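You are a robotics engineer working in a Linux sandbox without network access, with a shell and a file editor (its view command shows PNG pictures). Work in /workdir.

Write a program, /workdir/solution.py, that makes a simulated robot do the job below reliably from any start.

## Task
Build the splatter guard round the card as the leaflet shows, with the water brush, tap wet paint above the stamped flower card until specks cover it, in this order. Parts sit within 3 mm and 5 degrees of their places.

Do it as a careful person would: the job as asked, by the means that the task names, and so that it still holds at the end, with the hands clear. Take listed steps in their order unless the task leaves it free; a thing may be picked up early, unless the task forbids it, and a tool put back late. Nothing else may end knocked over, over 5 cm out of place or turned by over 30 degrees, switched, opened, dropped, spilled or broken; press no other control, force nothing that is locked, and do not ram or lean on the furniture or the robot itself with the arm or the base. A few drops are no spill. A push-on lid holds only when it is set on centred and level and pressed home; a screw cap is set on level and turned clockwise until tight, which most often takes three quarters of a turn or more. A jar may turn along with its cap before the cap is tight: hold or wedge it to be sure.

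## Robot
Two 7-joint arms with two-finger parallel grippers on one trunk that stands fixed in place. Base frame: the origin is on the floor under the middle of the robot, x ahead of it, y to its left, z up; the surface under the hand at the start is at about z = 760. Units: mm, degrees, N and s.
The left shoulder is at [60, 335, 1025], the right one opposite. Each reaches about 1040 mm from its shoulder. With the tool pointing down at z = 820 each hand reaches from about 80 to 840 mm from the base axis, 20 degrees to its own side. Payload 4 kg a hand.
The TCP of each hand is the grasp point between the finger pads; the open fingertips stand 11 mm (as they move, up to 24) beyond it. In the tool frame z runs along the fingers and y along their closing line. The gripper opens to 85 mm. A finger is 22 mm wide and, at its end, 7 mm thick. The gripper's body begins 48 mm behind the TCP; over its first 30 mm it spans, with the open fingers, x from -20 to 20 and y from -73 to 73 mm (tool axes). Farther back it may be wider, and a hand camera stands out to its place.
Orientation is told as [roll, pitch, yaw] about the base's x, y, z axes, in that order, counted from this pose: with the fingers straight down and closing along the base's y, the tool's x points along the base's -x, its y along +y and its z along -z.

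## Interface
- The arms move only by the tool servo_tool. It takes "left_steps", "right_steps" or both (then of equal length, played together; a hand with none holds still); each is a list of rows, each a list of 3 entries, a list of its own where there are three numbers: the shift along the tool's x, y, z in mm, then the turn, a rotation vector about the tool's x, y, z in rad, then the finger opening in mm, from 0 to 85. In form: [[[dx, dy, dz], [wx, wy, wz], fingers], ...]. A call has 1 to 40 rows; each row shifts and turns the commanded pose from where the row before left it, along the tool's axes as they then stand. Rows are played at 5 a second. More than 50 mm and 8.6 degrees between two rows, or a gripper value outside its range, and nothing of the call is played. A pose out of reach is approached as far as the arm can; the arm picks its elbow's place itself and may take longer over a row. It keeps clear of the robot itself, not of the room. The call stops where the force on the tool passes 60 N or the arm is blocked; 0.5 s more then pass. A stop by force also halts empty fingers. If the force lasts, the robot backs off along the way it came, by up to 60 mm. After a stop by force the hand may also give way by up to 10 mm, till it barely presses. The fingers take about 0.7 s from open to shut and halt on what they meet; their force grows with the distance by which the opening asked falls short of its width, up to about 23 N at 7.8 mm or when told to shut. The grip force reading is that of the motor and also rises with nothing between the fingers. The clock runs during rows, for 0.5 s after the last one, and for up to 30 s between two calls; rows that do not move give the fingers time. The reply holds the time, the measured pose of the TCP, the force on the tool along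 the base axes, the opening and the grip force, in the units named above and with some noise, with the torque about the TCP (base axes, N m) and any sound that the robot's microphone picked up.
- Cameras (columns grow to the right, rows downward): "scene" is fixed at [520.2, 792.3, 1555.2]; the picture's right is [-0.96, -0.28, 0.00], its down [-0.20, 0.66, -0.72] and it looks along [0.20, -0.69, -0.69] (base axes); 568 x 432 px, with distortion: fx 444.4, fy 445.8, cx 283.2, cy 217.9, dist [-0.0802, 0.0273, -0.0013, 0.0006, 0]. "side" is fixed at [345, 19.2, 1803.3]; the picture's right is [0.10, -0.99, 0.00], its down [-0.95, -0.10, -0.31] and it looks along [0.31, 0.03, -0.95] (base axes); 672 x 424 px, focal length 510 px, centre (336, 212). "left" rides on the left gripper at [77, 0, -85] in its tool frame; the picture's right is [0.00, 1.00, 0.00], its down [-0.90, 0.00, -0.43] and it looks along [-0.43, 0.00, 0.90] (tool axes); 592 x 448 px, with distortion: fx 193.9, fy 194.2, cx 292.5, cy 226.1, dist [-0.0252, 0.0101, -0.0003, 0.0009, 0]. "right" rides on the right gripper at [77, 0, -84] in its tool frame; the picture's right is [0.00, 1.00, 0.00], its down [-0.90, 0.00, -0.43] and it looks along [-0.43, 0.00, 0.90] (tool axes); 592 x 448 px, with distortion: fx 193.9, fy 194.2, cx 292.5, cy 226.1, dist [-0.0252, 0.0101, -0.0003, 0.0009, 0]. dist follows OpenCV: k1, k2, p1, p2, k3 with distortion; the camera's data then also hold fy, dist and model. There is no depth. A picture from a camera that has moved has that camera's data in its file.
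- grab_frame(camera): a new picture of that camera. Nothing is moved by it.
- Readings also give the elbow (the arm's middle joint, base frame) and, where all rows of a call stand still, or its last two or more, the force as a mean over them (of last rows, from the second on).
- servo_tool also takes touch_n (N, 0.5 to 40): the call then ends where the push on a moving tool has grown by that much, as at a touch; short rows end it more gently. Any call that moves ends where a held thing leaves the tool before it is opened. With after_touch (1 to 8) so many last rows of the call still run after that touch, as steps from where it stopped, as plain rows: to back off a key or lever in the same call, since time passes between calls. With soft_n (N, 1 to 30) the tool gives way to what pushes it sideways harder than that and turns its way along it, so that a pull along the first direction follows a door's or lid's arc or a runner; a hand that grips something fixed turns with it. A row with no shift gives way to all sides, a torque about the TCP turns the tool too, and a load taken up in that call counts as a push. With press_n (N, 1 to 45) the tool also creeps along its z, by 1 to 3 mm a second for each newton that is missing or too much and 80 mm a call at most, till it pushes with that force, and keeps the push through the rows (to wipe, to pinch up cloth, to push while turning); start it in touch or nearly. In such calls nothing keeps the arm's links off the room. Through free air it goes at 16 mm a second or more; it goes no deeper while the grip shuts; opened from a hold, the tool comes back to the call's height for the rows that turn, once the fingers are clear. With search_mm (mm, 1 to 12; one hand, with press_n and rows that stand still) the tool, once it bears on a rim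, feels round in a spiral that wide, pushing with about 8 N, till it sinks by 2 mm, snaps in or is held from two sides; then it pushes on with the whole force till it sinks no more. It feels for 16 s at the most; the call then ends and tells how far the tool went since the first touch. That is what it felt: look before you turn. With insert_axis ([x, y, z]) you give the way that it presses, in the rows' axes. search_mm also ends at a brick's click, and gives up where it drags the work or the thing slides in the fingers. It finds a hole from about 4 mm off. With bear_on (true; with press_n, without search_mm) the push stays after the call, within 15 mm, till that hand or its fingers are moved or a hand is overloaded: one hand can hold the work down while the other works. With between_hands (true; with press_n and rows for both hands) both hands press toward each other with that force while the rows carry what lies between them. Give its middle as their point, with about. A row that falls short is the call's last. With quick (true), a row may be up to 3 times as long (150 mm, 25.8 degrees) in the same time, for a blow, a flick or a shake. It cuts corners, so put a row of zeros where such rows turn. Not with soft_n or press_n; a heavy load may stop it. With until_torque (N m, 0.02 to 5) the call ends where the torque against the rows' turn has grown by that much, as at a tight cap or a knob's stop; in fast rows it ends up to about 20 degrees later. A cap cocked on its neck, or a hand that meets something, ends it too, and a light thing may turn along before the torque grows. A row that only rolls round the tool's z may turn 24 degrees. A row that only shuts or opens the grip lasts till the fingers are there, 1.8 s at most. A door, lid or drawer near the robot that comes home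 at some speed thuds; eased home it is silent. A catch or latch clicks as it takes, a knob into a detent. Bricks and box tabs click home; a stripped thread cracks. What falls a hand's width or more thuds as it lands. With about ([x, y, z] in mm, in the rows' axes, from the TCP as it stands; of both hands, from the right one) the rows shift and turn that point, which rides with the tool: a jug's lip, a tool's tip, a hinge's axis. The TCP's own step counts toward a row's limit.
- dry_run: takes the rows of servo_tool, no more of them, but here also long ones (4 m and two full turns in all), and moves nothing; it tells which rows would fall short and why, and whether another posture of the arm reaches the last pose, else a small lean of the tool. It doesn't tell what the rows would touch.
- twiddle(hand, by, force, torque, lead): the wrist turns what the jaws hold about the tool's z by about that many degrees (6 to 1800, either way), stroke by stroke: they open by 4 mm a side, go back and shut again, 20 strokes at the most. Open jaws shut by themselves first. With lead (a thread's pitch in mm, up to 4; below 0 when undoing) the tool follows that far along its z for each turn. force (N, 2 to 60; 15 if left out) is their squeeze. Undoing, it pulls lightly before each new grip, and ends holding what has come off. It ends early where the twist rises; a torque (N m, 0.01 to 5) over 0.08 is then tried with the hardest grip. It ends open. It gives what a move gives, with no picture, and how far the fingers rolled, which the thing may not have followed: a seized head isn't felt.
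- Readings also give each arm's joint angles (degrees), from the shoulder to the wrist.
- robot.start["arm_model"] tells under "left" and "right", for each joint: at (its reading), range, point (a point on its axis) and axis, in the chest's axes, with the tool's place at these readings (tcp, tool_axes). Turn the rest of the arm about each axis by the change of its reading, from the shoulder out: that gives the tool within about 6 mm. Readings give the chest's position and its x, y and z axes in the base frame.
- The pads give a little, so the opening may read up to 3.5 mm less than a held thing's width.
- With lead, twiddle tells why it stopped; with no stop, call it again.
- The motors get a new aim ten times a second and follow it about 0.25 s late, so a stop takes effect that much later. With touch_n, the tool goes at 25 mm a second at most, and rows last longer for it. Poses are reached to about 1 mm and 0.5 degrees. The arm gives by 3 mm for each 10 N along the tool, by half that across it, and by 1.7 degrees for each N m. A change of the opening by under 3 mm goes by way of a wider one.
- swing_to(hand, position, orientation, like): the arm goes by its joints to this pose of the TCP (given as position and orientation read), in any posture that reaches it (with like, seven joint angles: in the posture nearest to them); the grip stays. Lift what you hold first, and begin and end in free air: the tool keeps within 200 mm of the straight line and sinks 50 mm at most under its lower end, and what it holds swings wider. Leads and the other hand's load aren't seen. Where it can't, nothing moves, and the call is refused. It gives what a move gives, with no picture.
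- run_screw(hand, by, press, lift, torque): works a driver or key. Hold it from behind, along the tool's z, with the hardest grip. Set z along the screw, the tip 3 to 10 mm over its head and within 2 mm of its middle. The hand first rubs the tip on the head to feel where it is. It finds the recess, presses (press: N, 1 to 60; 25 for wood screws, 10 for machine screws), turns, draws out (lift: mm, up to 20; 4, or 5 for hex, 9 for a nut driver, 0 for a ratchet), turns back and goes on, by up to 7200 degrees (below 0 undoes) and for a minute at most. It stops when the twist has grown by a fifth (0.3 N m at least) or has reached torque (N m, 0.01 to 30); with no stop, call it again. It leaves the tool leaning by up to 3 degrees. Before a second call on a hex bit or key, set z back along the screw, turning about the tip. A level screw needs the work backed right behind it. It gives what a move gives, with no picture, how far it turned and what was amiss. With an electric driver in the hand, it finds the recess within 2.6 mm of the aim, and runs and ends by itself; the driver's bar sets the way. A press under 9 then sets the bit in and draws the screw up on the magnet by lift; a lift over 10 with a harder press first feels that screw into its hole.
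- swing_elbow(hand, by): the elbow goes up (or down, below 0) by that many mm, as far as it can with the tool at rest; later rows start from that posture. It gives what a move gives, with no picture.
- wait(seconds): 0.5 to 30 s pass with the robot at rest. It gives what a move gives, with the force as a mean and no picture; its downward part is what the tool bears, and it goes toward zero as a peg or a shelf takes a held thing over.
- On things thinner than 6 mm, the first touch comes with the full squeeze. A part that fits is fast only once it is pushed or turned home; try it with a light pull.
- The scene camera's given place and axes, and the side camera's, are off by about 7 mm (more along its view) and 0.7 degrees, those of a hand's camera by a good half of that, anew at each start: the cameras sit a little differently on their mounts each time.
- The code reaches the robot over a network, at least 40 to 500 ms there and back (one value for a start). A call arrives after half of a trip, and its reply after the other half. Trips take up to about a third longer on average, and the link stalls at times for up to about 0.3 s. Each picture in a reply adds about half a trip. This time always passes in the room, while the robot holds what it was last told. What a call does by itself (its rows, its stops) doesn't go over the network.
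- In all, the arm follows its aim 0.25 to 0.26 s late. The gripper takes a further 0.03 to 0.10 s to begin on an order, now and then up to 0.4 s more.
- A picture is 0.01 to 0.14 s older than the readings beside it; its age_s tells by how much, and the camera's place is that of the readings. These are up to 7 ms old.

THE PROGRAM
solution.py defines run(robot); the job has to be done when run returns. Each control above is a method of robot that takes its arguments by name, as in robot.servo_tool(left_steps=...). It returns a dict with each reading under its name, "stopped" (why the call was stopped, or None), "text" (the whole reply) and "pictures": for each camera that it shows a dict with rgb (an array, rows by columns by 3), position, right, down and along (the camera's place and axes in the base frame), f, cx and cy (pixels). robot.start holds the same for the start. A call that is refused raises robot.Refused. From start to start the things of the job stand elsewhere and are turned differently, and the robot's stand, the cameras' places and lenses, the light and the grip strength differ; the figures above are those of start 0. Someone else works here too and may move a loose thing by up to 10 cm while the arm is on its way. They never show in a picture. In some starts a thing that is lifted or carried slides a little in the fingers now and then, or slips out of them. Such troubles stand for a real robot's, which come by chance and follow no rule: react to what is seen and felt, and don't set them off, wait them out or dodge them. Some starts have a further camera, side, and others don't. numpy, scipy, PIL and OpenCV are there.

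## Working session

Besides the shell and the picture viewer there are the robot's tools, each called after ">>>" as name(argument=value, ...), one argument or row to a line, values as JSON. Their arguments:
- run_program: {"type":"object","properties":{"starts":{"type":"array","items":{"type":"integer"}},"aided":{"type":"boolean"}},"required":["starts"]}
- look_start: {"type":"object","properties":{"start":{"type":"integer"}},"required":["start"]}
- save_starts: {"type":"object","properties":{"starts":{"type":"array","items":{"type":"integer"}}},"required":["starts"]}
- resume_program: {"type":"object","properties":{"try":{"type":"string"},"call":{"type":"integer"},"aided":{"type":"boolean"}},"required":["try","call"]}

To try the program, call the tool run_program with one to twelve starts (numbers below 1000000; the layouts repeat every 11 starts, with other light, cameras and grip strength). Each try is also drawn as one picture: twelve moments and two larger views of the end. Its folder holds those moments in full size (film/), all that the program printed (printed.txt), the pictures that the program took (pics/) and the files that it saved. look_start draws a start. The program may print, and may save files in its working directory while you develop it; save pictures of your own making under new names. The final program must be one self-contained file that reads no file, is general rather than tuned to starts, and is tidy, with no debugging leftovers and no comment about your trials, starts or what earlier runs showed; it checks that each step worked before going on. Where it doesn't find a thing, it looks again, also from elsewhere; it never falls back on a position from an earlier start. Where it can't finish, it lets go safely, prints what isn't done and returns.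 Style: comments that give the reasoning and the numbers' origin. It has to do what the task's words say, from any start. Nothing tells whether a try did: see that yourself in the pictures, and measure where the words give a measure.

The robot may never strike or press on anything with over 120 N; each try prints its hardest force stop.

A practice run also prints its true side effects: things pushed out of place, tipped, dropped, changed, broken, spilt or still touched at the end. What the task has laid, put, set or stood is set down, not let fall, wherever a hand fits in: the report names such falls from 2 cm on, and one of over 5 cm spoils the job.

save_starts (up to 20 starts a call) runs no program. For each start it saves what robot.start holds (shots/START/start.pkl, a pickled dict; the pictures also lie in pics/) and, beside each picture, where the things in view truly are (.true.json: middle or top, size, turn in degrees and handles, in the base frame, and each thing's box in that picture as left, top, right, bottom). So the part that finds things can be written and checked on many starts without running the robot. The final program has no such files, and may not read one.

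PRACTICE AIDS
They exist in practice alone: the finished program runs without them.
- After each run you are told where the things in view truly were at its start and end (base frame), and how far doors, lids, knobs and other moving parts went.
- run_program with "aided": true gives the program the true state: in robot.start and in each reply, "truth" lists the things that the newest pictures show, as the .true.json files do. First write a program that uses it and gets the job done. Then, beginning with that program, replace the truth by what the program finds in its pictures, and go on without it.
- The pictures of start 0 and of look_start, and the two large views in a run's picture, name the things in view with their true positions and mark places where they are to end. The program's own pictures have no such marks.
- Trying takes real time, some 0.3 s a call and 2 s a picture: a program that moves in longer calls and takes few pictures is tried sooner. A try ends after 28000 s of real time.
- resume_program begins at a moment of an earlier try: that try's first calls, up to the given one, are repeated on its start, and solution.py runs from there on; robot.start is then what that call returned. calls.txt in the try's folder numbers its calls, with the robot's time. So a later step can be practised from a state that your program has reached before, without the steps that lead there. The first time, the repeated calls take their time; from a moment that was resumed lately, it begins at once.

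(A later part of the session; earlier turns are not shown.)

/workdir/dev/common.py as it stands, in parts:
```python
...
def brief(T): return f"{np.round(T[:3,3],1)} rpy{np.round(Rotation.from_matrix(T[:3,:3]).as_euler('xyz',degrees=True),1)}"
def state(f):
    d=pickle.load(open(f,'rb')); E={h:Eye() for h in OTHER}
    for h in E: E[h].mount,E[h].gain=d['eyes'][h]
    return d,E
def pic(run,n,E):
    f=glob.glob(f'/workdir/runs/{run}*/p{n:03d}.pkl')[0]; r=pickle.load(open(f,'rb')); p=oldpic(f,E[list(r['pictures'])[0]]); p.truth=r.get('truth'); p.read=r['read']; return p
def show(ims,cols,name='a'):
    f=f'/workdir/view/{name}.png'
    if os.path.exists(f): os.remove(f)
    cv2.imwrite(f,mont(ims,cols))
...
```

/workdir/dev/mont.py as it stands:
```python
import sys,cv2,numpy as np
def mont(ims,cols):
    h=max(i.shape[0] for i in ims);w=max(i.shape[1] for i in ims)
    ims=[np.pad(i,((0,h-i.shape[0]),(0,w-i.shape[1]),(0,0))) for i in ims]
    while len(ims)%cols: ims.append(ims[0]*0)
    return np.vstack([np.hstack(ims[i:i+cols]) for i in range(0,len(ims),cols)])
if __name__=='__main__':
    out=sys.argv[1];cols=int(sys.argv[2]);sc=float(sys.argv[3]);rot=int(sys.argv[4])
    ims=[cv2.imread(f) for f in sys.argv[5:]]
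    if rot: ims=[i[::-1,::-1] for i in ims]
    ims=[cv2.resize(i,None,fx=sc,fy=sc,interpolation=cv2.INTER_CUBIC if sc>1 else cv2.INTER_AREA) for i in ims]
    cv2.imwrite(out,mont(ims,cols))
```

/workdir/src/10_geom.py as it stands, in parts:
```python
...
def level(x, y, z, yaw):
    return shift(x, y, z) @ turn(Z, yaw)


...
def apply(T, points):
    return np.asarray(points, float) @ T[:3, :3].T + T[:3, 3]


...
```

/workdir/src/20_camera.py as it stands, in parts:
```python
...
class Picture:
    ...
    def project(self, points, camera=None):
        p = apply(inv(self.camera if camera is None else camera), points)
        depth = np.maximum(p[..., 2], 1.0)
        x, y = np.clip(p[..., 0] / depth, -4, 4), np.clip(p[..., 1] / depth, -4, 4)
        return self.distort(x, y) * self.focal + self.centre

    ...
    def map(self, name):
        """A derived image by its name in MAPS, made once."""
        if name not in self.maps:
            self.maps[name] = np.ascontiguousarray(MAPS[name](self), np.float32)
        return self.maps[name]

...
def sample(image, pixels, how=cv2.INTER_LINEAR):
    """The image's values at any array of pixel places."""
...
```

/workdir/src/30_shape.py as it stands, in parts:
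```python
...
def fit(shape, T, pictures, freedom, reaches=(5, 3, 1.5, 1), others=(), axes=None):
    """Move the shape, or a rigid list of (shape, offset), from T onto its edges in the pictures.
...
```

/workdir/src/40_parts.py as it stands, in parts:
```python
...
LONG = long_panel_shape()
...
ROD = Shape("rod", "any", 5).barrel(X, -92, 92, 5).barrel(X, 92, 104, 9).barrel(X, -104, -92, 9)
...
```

View /workdir/view/a.png

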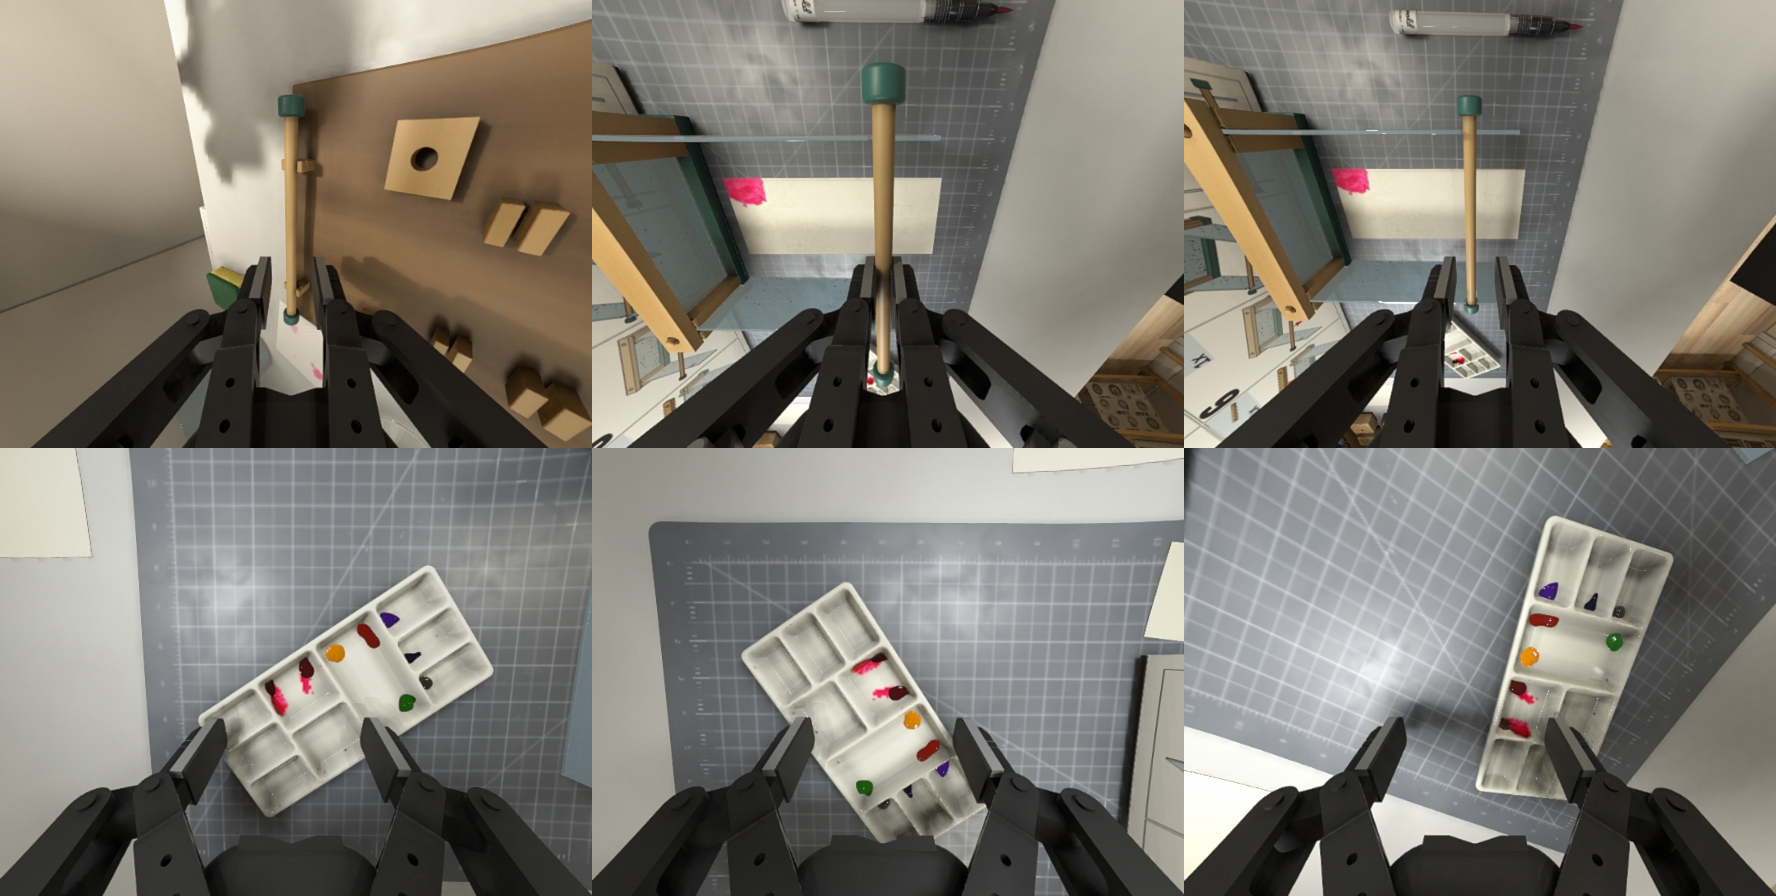

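```bash
cd /workdir; sed -n 5,22p runs/021_start0/log.txt | cut -c1-160; cat > dev/t1.py <<'E'
exec(open('/workdir/dev/common.py').read())
d,E=state('runs/008_start0/a.state')
L=[t[1] for t in d['things'] if t[0]=='long panel']
ims=[]
def rect(p,T):
    g=np.stack(np.meshgrid(np.arange(-112,112,.25),[0],np.arange(44,-44,-.25),indexing='xy'),-1)[0].transpose(1,0,2)
    im=np.clip(sample(p.map('balanced'),p.project(apply(T,g)),cv2.INTER_CUBIC)*1.3,0,255).astype(np.uint8)[...,::-1].copy()
    for e in LONG.edges: cv2.circle(im,(int((e[0]+112)*4),int((44-e[2])*4)),1,(0,0,255),-1)
    return im
for n in (5,8,11,14,17,20): ims.append(rect(pic('008',n,E),L[0]))
for n in (33,40): 
    try: ims.append(rect(pic('018',n,E),level(763,359,799.5,0)))
    except Exception as e: print(e)
show(ims,2)
d,E=state('runs/021_start0/i.state')
for n in (13,18):
    p=pic('021',n,E); T,s=fit(ROD,level(692,276,858 if n==13 else 826,90),[p],(4,4,4,2,2,2)); print(brief(T),s,p.read['left_position'],[t for t in p.truth if 'rod' in t['name']])
E
python3 dev/t1.py
```

```text
SAVED h call 2
take left rod [ 0.  0. 14.] rpy[180.   0. 180.] 10
#3 t287.6  L16 [685.6, -140.6, 839.0] F[-0.4, -0.5, 0.0] w26.3 q[23, 68, -2, 43, -41, 59, 175]   cpu1.0
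#4 pic left 
  refit rod [ 686.8 -185.9  785.7] rpy[-0.   0.  -0.2] moved [-0.39  0.45 -0.07 -0.    0.03 -0.15] score 0.85
#5 t290.0  L8 [686.7, -176.0, 798.9] F[-0.5, 2.1, 4.8] w26.3 q[25, 74, -2, 36, -40, 58, 173]   
#6 t291.2  L3 [686.7, -176.0, 798.9] F[-0.9, 3.2, 4.3] w26.3   
#7 t292.4  L3 [686.7, -176.1, 798.9] F[-1.1, 2.4, 5.6] w26.3   
#8 t293.6  L3 [686.7, -176.1, 798.9] F[-0.3, 3.1, 5.0] w26.3   
#9 t294.8  L3 [686.7, -176.1, 798.9] F[-1.1, 3.8, 4.8] w26.3   
#10 t296.2  L2 [685.5, -177.1, 796.0] F[-0.4, -1.3, 3.0] w9.4   
#11 t297.6  L4 [686.8, -176.0, 817.1] F[0.0, -0.1, 0.5] w9.4   
#12 t301.9  L18 [692.4, 274.2, 875.0] F[-0.2, -0.1, 0.2] w9.4 q[18, 55, 32, 55, -26, 76, 99]   
#13 pic left 
  guard [876.1 278.6 777. ] rpy[0.2 0.2 0.5] [ 0.27 -0.09 -0.22 -0.16 -0.07  0.06] 0.73
  inspect rod [692.3 274.6 858.2] rpy[ 0.2  0.  90.3] [ 0.1   0.02 -0.45 -0.    0.4  -0.02] 0.82 [([692.0, 275.0, 862.0], 1.0, 90, [848.0, 875.0], None)]
#14 t303.6  L4 [691.6, 276.4, 861.8] F[0.5, 0.5, -0.7] w9.4   
#15 t306.1  L9 [689.9, 277.2, 854.3] F[-0.6, 0.4, 0.0] w9.4 {'touch_n': 3} {'stopped': 'stopped in row 9 (left hand): the force on the tool changed by as much a
[692.3 274.6 858.1] rpy[-0.   0.  90.3] 0.8167660695579002 [692.4, 274.2, 875.0] [{'name': 'wooden tapping rod', 'centre': [692.0, 275.0, 862.0], 'size': [18.0, 18.0, 208.0], 'yaw': 1.0, 'tilt': 90, 'foot_top_z': [848.0, 875.0]}]
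[695.1 277.4 822.3] rpy[ 0.  -0.4 90.7] 0.9302917916681251 [690.8, 276.9, 904.8] [{'name': 'wooden tapping rod', 'centre': [695.0, 278.0, 823.0], 'size': [18.0, 18.0, 208.0], 'yaw': -179.0, 'tilt': 90, 'foot_top_z': [810.0, 836.0]}]
```

View /workdir/view/a.png

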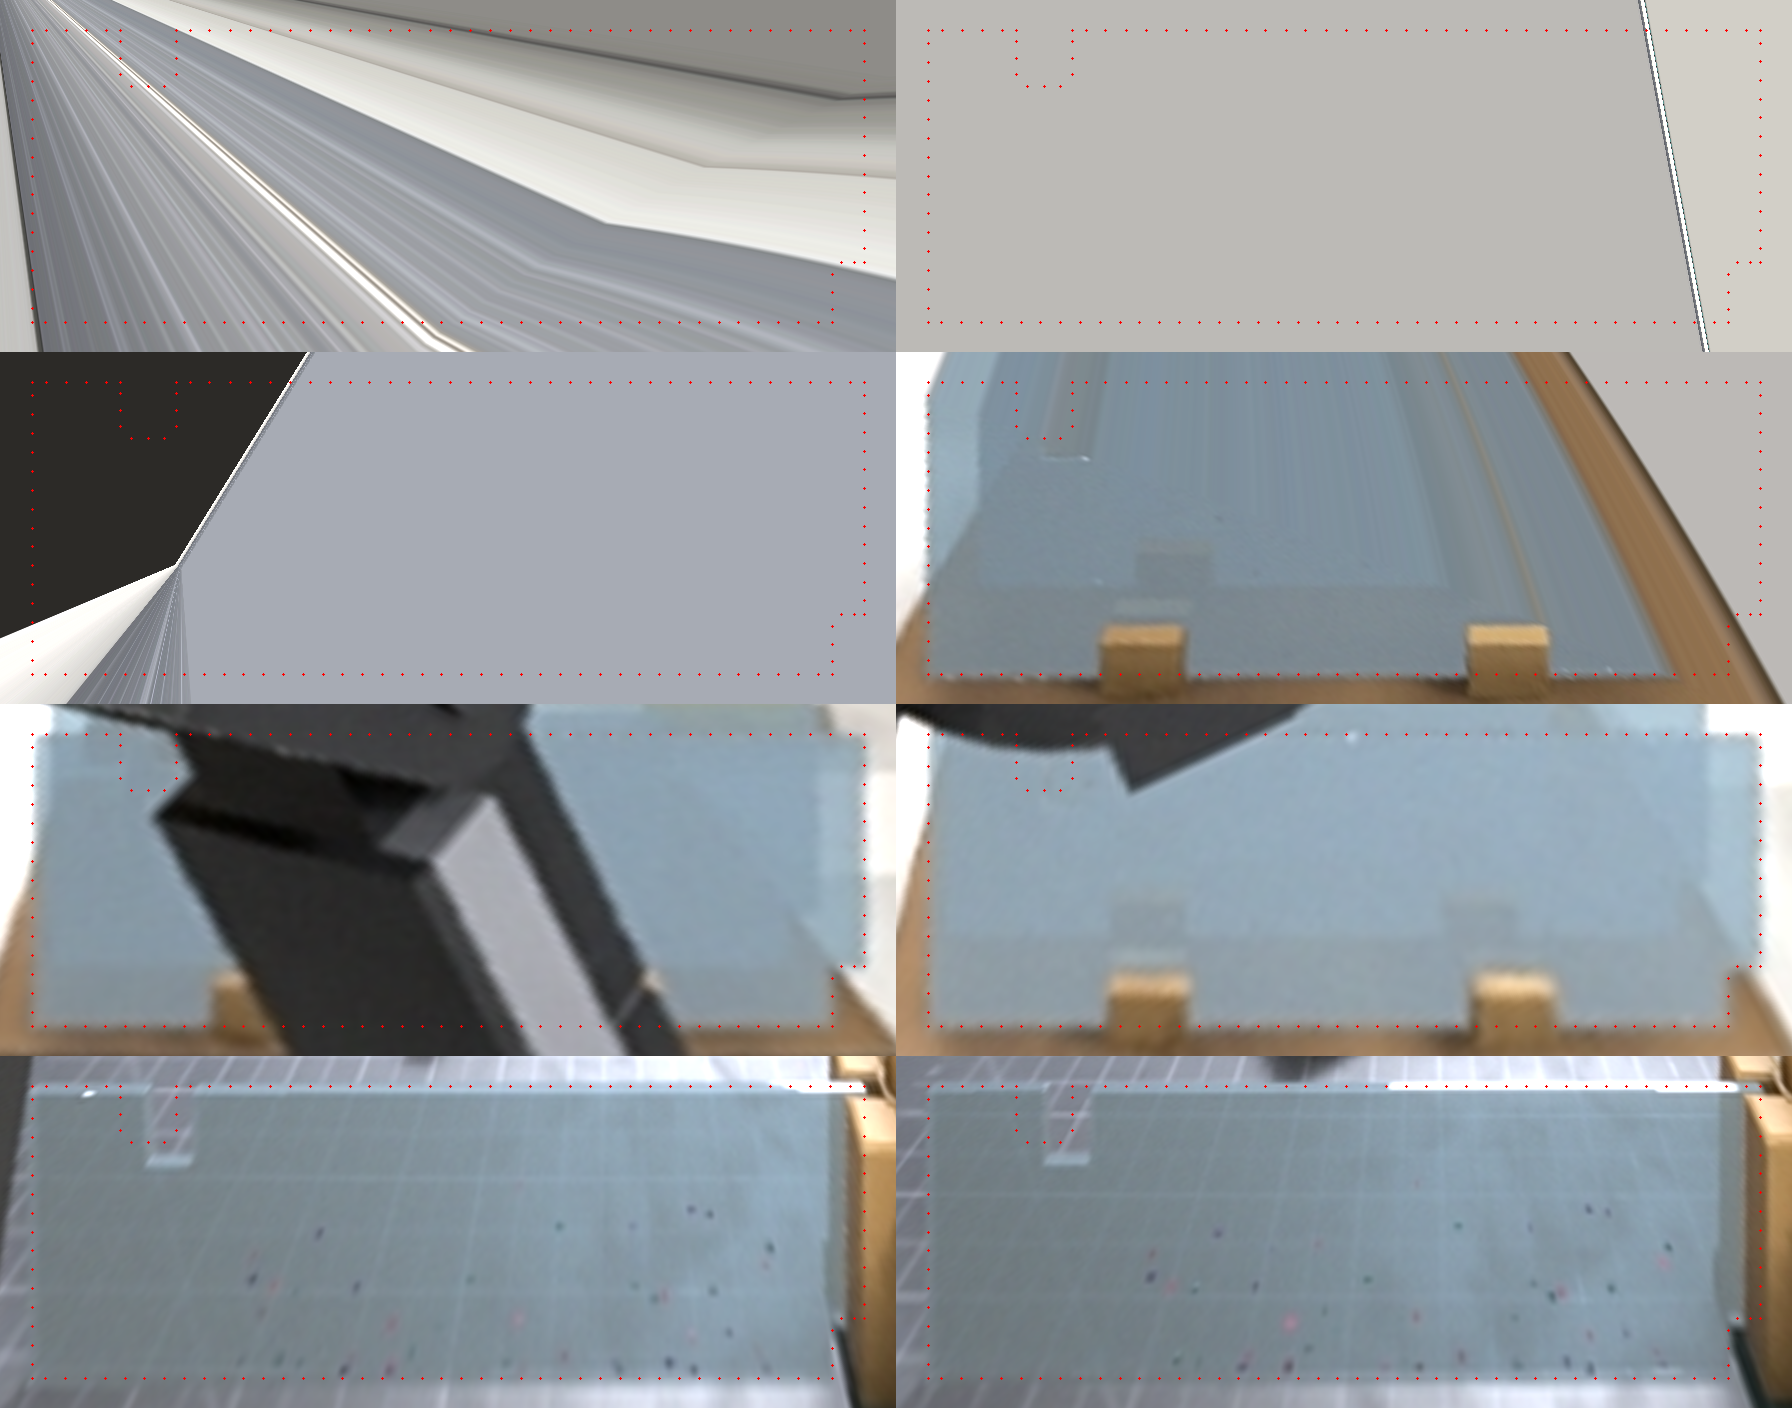

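```bash
cd /workdir; ls; ls src dev runs; wc -l src/*.py dev/*.py
```

```text
__pycache__
dev
pics
runs
shots
solution.py
src
start0
view
dev:
base0.py
cam0.py
common.py
devkit.py
job_a.py
l.sh
lib1.py
main_a.py
mk.sh
mont.py
mot1.py
t1.py
t_cal.py
t_cal2.py
t_cal3.py
t_col.py
t_dim.py
t_dim2.py
t_z.py
truths.py

runs:
002_start8
003_start8
005_start8
006_start8
007_start1
007_start10
008_start0
009_start0
010_start0
011_start0
012_start0
013_start0
014_start0
015_start0
016_start0
017_start0
018_start0
019_start0
020_start0
021_start0

src:
10_geom.py
20_camera.py
30_shape.py
40_parts.py
50_arms.py
55_grasps.py
60_bench.py
  110 src/10_geom.py
  270 src/20_camera.py
  178 src/30_shape.py
   71 src/40_parts.py
  164 src/50_arms.py
   68 src/55_grasps.py
  234 src/60_bench.py
   37 dev/base0.py
   16 dev/cam0.py
   36 dev/common.py
   33 dev/devkit.py
   98 dev/job_a.py
  163 dev/lib1.py
   11 dev/main_a.py
   12 dev/mont.py
   55 dev/mot1.py
   17 dev/t1.py
   12 dev/t_cal.py
   27 dev/t_cal2.py
    6 dev/t_cal3.py
   15 dev/t_col.py
   65 dev/t_dim.py
   27 dev/t_dim2.py
   16 dev/t_z.py
    9 dev/truths.py
 1750 total
```

```bash
cd /workdir; cat src/10_geom.py src/20_camera.py
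```

```text
import collections
import functools
import itertools

import cv2
import numpy as np
from scipy import ndimage, optimize
from scipy.spatial.transform import Rotation

# ---------------------------------------------------------------- geometry
# Lengths are mm, angles degrees, poses 4 x 4 matrices in the base frame.

X, Y, Z = np.eye(3)


class Trouble(Exception):
    """A step did not work out; the text tells which."""


def unit(v):
    v = np.asarray(v, float)
    return v / np.maximum(np.linalg.norm(v, axis=-1, keepdims=True), 1e-12)


def pose(place=(0, 0, 0), axes=None):
    T = np.eye(4)
    T[:3, 3] = place
    if axes is not None:
        T[:3, :3] = axes
    return T


def shift(x=0.0, y=0.0, z=0.0):
    return pose((x, y, z))


def turn(axis, degrees):
    return pose(axes=Rotation.from_rotvec(unit(axis) * np.radians(degrees)).as_matrix())


def level(x, y, z, yaw):
    return shift(x, y, z) @ turn(Z, yaw)


def nudge(v):
    """The small motion with shift v[:3] and rotation vector v[3:] (degrees)."""
    return pose(v[:3], Rotation.from_rotvec(np.radians(v[3:6])).as_matrix())


def as_nudge(T):
    return np.r_[T[:3, 3], np.degrees(Rotation.from_matrix(T[:3, :3]).as_rotvec())]


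def inv(T):
    return pose(-T[:3, :3].T @ T[:3, 3], T[:3, :3].T)


def apply(T, points):
    return np.asarray(points, float) @ T[:3, :3].T + T[:3, 3]


def heading(v):
    return np.degrees(np.arctan2(v[1], v[0]))


def bearing(degrees):
    return np.array([np.cos(np.radians(degrees)), np.sin(np.radians(degrees)), 0.0])


def wrap(degrees, period=360.0):
    return (degrees + period / 2) % period - period / 2


def angle(a, b):
    return np.degrees(np.arccos(np.clip(unit(a) @ unit(b), -1, 1)))


def apart(A, B):
    """Distance and angle between two poses."""
    v = as_nudge(inv(A) @ B)
    return np.linalg.norm(v[:3]), np.linalg.norm(v[3:])


# A tool pose is told by its lean from straight down and its twist about the
# upright. Twist 0 has the camera on the far side, which is the middle of the
# last joint's range; moves that keep the twist continuous never wind it up.
DOWN = pose(axes=np.diag([1.0, -1.0, -1.0]))


def leaning(place, lean, twist):
    return shift(*place) @ nudge(np.r_[0, 0, 0, lean[0], lean[1], 0]) @ turn(Z, twist) @ DOWN


def tool(place, tilt=0.0, toward=0.0, twist=0.0):
    """The pose whose fingers point `tilt` off straight down, to the heading `toward`."""
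    return leaning(place, tilt * bearing(toward - 90), twist)


def lean_and_twist(T):
    lean = unit(np.cross(-Z, T[:3, 2])) * angle(-Z, T[:3, 2])
    upright = Rotation.from_rotvec(-np.radians(lean)).apply(T[:3, 0].copy())
    return lean[:2], heading(upright)


def jaws(place, along, closing):
    """The tool pose with the fingers along one direction, closing along another."""
    z = unit(along)
    y = unit(closing - z * (z @ closing))
    return pose(place, np.column_stack([np.cross(y, z), y, z]))


# ---------------------------------------------------------------- the hand's shape

TABLE = 760.0        # height of the table, as the task gives it
MAT = TABLE + 3      # top of the cutting mat
SHOULDER = {"left": np.array([60.0, 332.0, 1025.0]), "right": np.array([60.0, -332.0, 1025.0])}
WRIST = 310.0        # from the TCP back to the wrist's middle (arm model)
CAMERA = pose((76.8, 0, -85), np.array([[0, 1, 0], [-0.902, 0, -0.4317], [-0.4317, 0, 0.902]]).T)


def fingertip(opening):
    """How far the fingertips stand beyond the TCP: they swing on an arc from 11 to 24."""
    return float(np.interp(opening, [0, 28, 45, 59, 72, 85], [24.3, 23.5, 21.8, 19.3, 15.8, 11.0]))


@functools.lru_cache(maxsize=None)
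def hand_boxes(opening, slices=1):
    """Boxes (low corner, high corner) in the tool frame that enclose the hand.

    Pads and body follow the task's figures, the links and the rest the hand's
    outline in the other hand's camera. More slices follow the links more closely.
    """
    g, t = opening / 2, fingertip(opening)
    crank = np.radians(39 - 0.54 * opening)
    knuckle = np.array([30.6 + 31.7 * np.cos(crank), -83.5 + 31.7 * np.sin(crank)])
    side = [((-11, g, t - 38), (11, g + 7, t)), ((-8, g + 7, t - 40), (8, g + 12.5, t - 7))]
    for a, b, half in (((g + 7.5, t - 44.5), (g + 25.5, t - 51), 13.5), ((g + 25.5, t - 51), knuckle, 13.5),
                       ((13.2, -77.5), (g + 7.5, t - 44.5), 19.5)):
        joints = np.linspace(a, b, slices + 1)
        side += [((-half, *(np.minimum(p, q) - 5.5)), (half, *(np.maximum(p, q) + 5.5))) for p, q in zip(joints, joints[1:])]
    boxes = side + [((x0, -y1, z0), (x1, -y0, z1)) for (x0, y0, z0), (x1, y1, z1) in side]
    return np.array(boxes + [((-20, -knuckle[0] - 5.5, -100), (20, knuckle[0] + 5.5, -63)),
                             ((-38, -38, -240), (38, 38, -80)),
                             ((-47, -47, -355), (47, 47, -240)),
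                             ((-56, -16, -125), (-35, 16, -78)),
                             ((35, -48, -180), (86, 48, -128)),
                             ((60, -16, -120), (100, 16, -79))], float)


def finger_boxes(opening):
    """The part of the hand that its own camera sees."""
    return hand_boxes(opening, 4)[:-5]


def ray_hits(origin, points, boxes, short=0.0):
    """Which lines of sight from origin to the points enter a box over `short` before they end."""
    d = points - origin
    length = np.linalg.norm(d, axis=-1)
    enter, leave = -np.inf, np.inf
    for k in range(3):
        rate = 1 / np.where(np.abs(d[:, k]) < 1e-9, 1e-9, d[:, k])
        a, b = np.outer(boxes[:, 0, k] - origin[k], rate), np.outer(boxes[:, 1, k] - origin[k], rate)
        enter, leave = np.maximum(enter, np.minimum(a, b)), np.minimum(leave, np.maximum(a, b))
    return ((enter < leave) & (leave > 0) & (enter * length < length - short)).any(0)


# ---------------------------------------------------------------- pictures

class Eye:
    """What has been learnt about one hand's camera in this run."""

    def __init__(self):
        self.mount = np.eye(4)      # from its stated place to its true one
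        self.gain = np.ones(3, np.float32)      # undoes its colour cast
        self.hand_masks = {}

    def balance(self, pictures):
        """Table and mat are grey and fill most of these pictures, so their median is the cast."""
        logs = np.concatenate([np.log(p.rgb[::4, ::4].reshape(-1, 3) + 1) for p in pictures])
        logs = logs[(logs.min(1) > np.log(70)) & (logs.max(1) < np.log(235))]
        tint = logs - logs.mean(1, keepdims=True)
        cast = np.median(tint, 0)
        cast = np.median(tint[np.linalg.norm(tint - cast, axis=1) < 0.1], 0)
        self.gain = np.exp(-cast).astype(np.float32)


def stated_camera(data):
    axes = np.column_stack([data["right"], data["down"], data["along"]])
    return pose(data["position"], Rotation.from_matrix(axes).as_matrix())


class Picture:
    def __init__(self, data, eye, opening, hands=(), stated=None):
        self.eye, self.opening = eye, opening
        self.hands = list(hands)        # (pose, boxes) of each hand at that moment: they hide things
        self.rgb = np.ascontiguousarray(data["rgb"], np.float32)
        self.maps = {}
        self.stated = stated_camera(data) if stated is None else stated
        self.focal = np.array([data["f"], data.get("fy", data["f"])])
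        self.centre = np.array([data["cx"], data["cy"]]) - 0.5      # stated from the corner of pixel 0
        self.dist = np.asarray(data.get("dist", np.zeros(5)), float)

    @property
    def camera(self):
        return self.stated @ self.eye.mount

    @property
    def place(self):
        return self.camera[:3, 3]

    def distort(self, x, y):
        k1, k2, p1, p2, k3 = self.dist
        r = np.minimum(x * x + y * y, 6.0)
        return np.stack([x * k + 2 * p1 * x * y + p2 * (r + 2 * x * x),
                         y * k + 2 * p2 * x * y + p1 * (r + 2 * y * y)], -1)

    def project(self, points, camera=None):
        p = apply(inv(self.camera if camera is None else camera), points)
        depth = np.maximum(p[..., 2], 1.0)
        x, y = np.clip(p[..., 0] / depth, -4, 4), np.clip(p[..., 1] / depth, -4, 4)
        return self.distort(x, y) * self.focal + self.centre

    def rays(self, pixels, camera=None):
        want = (np.asarray(pixels, float) - self.centre) / self.focal
        xy = want.copy()
        for _ in range(5):
            xy += want - self.distort(xy[..., 0], xy[..., 1])
        axes = (self.camera if camera is None else camera)[:3, :3]
        return unit(np.concatenate([xy, np.ones_like(xy[..., :1])], -1)) @ axes.T

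    def map(self, name):
        """A derived image by its name in MAPS, made once."""
        if name not in self.maps:
            self.maps[name] = np.ascontiguousarray(MAPS[name](self), np.float32)
        return self.maps[name]

    def hand_mask(self):
        """The pixels that the camera's own hand may cover."""
        key = round(self.opening / 2)
        if key not in self.eye.hand_masks:
            rows, cols = self.rgb.shape[:2]
            grid = np.stack(np.meshgrid(np.arange(0.5, cols, 2), np.arange(0.5, rows, 2)), -1)
            camera = CAMERA @ self.eye.mount
            far = camera[:3, 3] + 400 * self.rays(grid.reshape(-1, 2), camera)
            boxes = finger_boxes(self.opening) + np.array([[-2.5], [2.5]])
            mask = ray_hits(camera[:3, 3], far, boxes).reshape(grid.shape[:2]).astype(np.uint8)
            self.eye.hand_masks[key] = cv2.resize(mask, (cols, rows), interpolation=cv2.INTER_NEAREST) > 0
        return self.eye.hand_masks[key]

    def shows(self, pixels):
        """Which pixels lie in the picture and clear of the hand."""
        rows, cols = self.rgb.shape[:2]
        u, v = np.rint(pixels[..., 0]).astype(int), np.rint(pixels[..., 1]).astype(int)
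        inside = (u > 1) & (v > 1) & (u < cols - 2) & (v < rows - 2)
        return inside & ~self.hand_mask()[np.clip(v, 0, rows - 1), np.clip(u, 0, cols - 1)]


def ramp(value, low, high):
    return np.clip((value - low) / (high - low), 0, 1)


# Colours are told by log ratios, which shade and exposure hardly change.
# warm (red over blue): wood and board 0.5 to 0.9, card 0.2, table 0, panels about -0.2.
# green (over the mean of red and blue): rail and knobs over 0.2, pink paint far below 0.
MAPS = {
    "balanced": lambda p: p.rgb * p.eye.gain,
    "log": lambda p: np.log(cv2.GaussianBlur(p.map("balanced"), (0, 0), 0.7) + 6),
    "light": lambda p: p.map("log").mean(2),
    "warm": lambda p: p.map("log") @ np.float32([1, 0, -1]),
    "green": lambda p: p.map("log") @ np.float32([-0.5, 1, -0.5]),
    "channels": lambda p: cv2.GaussianBlur(p.map("balanced"), (0, 0), 0.5) @ np.float32(
        [[0.3, 0.9, -0.6], [0.5, 0, 1.2], [0.2, -0.9, -0.6]]),
    "wood": lambda p: ramp(p.map("warm"), 0.25, 0.45) * ramp(p.map("green"), 0.3, 0.2) * ramp(p.map("green"), -0.15, -0.05),
    "teal": lambda p: ramp(p.map("green") - 0.5 * p.map("warm"), 0.2, 0.33) * ramp(p.map("green"), 0.08, 0.14),
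    "any": lambda p: np.ones(p.rgb.shape[:2]),
}


def sample(image, pixels, how=cv2.INTER_LINEAR):
    """The image's values at any array of pixel places."""
    flat = np.asarray(pixels, np.float32).reshape(-1, 2)
    padded = np.zeros((len(flat) // 1024 + 1, 1024, 2), np.float32)     # remap takes maps under 32767 a side
    padded.reshape(-1, 2)[:len(flat)] = flat
    out = cv2.remap(image, padded, None, how, borderMode=cv2.BORDER_REPLICATE)
    return out.reshape(-1, *image.shape[2:])[:len(flat)].reshape(*np.shape(pixels)[:-1], *image.shape[2:])


def plane_grid(xs, ys, z):
    return np.stack(np.meshgrid(xs, ys, [z], indexing="ij"), -1)[:, :, 0]


def meet(origins, rays, weights):
    """The points nearest to bundles of rays; the arrays run over views, then points."""
    across = (np.eye(3) - rays[..., :, None] * rays[..., None, :]) * weights[..., None, None]
    pull = (across @ origins[:, None, :, None]).sum(0)
    return np.linalg.solve(across.sum(0) + 1e-9 * np.eye(3), pull)[..., 0]


# ---------------------------------------------------------------- camera calibration
# A hand camera sits some 4 mm off its stated place, and the joints of the
# guard have under 1 mm of play. The mount is found by asking that marks on the
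# table, seen from several sides, stay in one place.

def track_marks(pictures, marks, reach, unique):
    """Match a level patch round each mark from the first picture into the others."""
    half = 12 if unique else 8
    patch = plane_grid(np.arange(-half, half + 1), np.arange(-half, half + 1), 0)
    span = np.arange(-half - reach, half + reach + 1)
    window = plane_grid(span, span, 0)
    pixels = np.zeros((len(pictures), len(marks), 2))
    seen = np.zeros(pixels.shape[:2], bool)
    pixels[0], seen[0] = pictures[0].project(marks), True
    templates = sample(pictures[0].rgb.mean(2), pictures[0].project(marks[:, None, None] + patch), cv2.INTER_CUBIC)
    for k, picture in enumerate(pictures[1:], 1):
        at = picture.project(marks[:, None, None] + window)
        windows = sample(picture.rgb.mean(2), at, cv2.INTER_CUBIC)
        clear = picture.shows(at[:, reach:-reach:4, reach:-reach:4]).all((1, 2))
        offsets = np.zeros_like(marks)
        for i in np.flatnonzero(clear):
            c = cv2.matchTemplate(windows[i], templates[i], cv2.TM_CCOEFF_NORMED)
            a, b = np.unravel_index(c.argmax(), c.shape)
            if c[a, b] < 0.8 or not (0 < a < 2 * reach and 0 < b < 2 * reach):
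                continue
            if unique:      # the mat's grid repeats, so a wide search needs a peak that stands alone
                rest = c.copy()
                rest[max(a - 4, 0):a + 5, max(b - 4, 0):b + 5] = -1
                if 1 - rest.max() < 1.5 * (1 - c[a, b]) + 0.03:
                    continue
            n = c[a - 1:a + 2, b - 1:b + 2].astype(float)
            mixed = (n[0, 0] + n[2, 2] - n[0, 2] - n[2, 0]) / 4
            bend = -np.array([[n[0, 1] - 2 * n[1, 1] + n[2, 1], mixed], [mixed, n[1, 0] - 2 * n[1, 1] + n[1, 2]]])
            if np.linalg.eigvalsh(bend)[0] > 0.012:
                step = np.linalg.solve(bend, [(n[2, 1] - n[0, 1]) / 2, (n[1, 2] - n[1, 0]) / 2])
                offsets[i, :2], seen[k, i] = np.array([a, b]) - reach + step, True
        pixels[k] = picture.project(marks + offsets)
    keep = seen.sum(0) >= 3
    return pixels[:, keep], seen[:, keep]


def calibrate(pictures, middle):
    """Set the camera's mount; returns the number of marks that agree and their misfit in pixels."""
    eye = pictures[0].eye
    span = np.arange(-220, 221)
    grid = plane_grid(middle[0] + span, middle[1] + span, MAT)
    at = pictures[0].project(grid)
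    views = sum(p.shows(p.project(grid[::4, ::4])).astype(np.uint8) for p in pictures)
    usable = pictures[0].shows(at) & (cv2.resize(views, grid.shape[1::-1]) >= 3)
    usable = cv2.erode(usable.astype(np.uint8), np.ones((21, 21), np.uint8))
    plan = cv2.GaussianBlur(np.sqrt(sample(pictures[0].rgb.mean(2), at)), (0, 0), 1.2)
    corners = cv2.goodFeaturesToTrack(plan, 400, 0.002, 9, mask=usable, blockSize=7)
    if corners is None:
        return 0, np.inf
    corners = corners[:, 0].astype(int)
    marks = grid[corners[:, 1], corners[:, 0]]

    def misfit(v):
        cameras = [p.stated @ nudge(v) for p in pictures]
        rays = np.array([r @ c[:3, :3].T for r, c in zip(own_rays, cameras)])
        points = meet(np.array([c[:3, 3] for c in cameras]), rays, seen.astype(float))
        return (np.array([p.project(points, c) for p, c in zip(pictures, cameras)]) - pixels) * seen[..., None], points[:, 2]

    def residuals(v):       # most marks lie on the mat, which steadies the scale
        off, heights = misfit(v)
        return np.r_[off[seen].ravel(), 0.1 * (heights - MAT), scale * v / spread]

    v = np.zeros(6)
    spread = np.array([3, 3, 7, 0.3, 0.3, 0.3])      # the stated size of the mount's error
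    for reach, unique, scale in ((24, True, 1.0), (4, False, 0.3), (2, False, 0.2)):
        eye.mount = nudge(v)
        pixels, seen = track_marks(pictures, marks, reach, unique)
        if seen.shape[1] < 4:
            return 0, np.inf
        own_rays = [p.rays(q, np.eye(4)) for p, q in zip(pictures, pixels)]
        for loss in ("soft_l1", "cauchy"):
            v = optimize.least_squares(residuals, v, loss=loss, f_scale=scale, x_scale=spread, max_nfev=25).x
    eye.mount = nudge(v)
    eye.hand_masks.clear()
    worst = np.linalg.norm(misfit(v)[0], axis=2).max(0)
    return int((worst < 0.7).sum()), float(np.median(worst))
```

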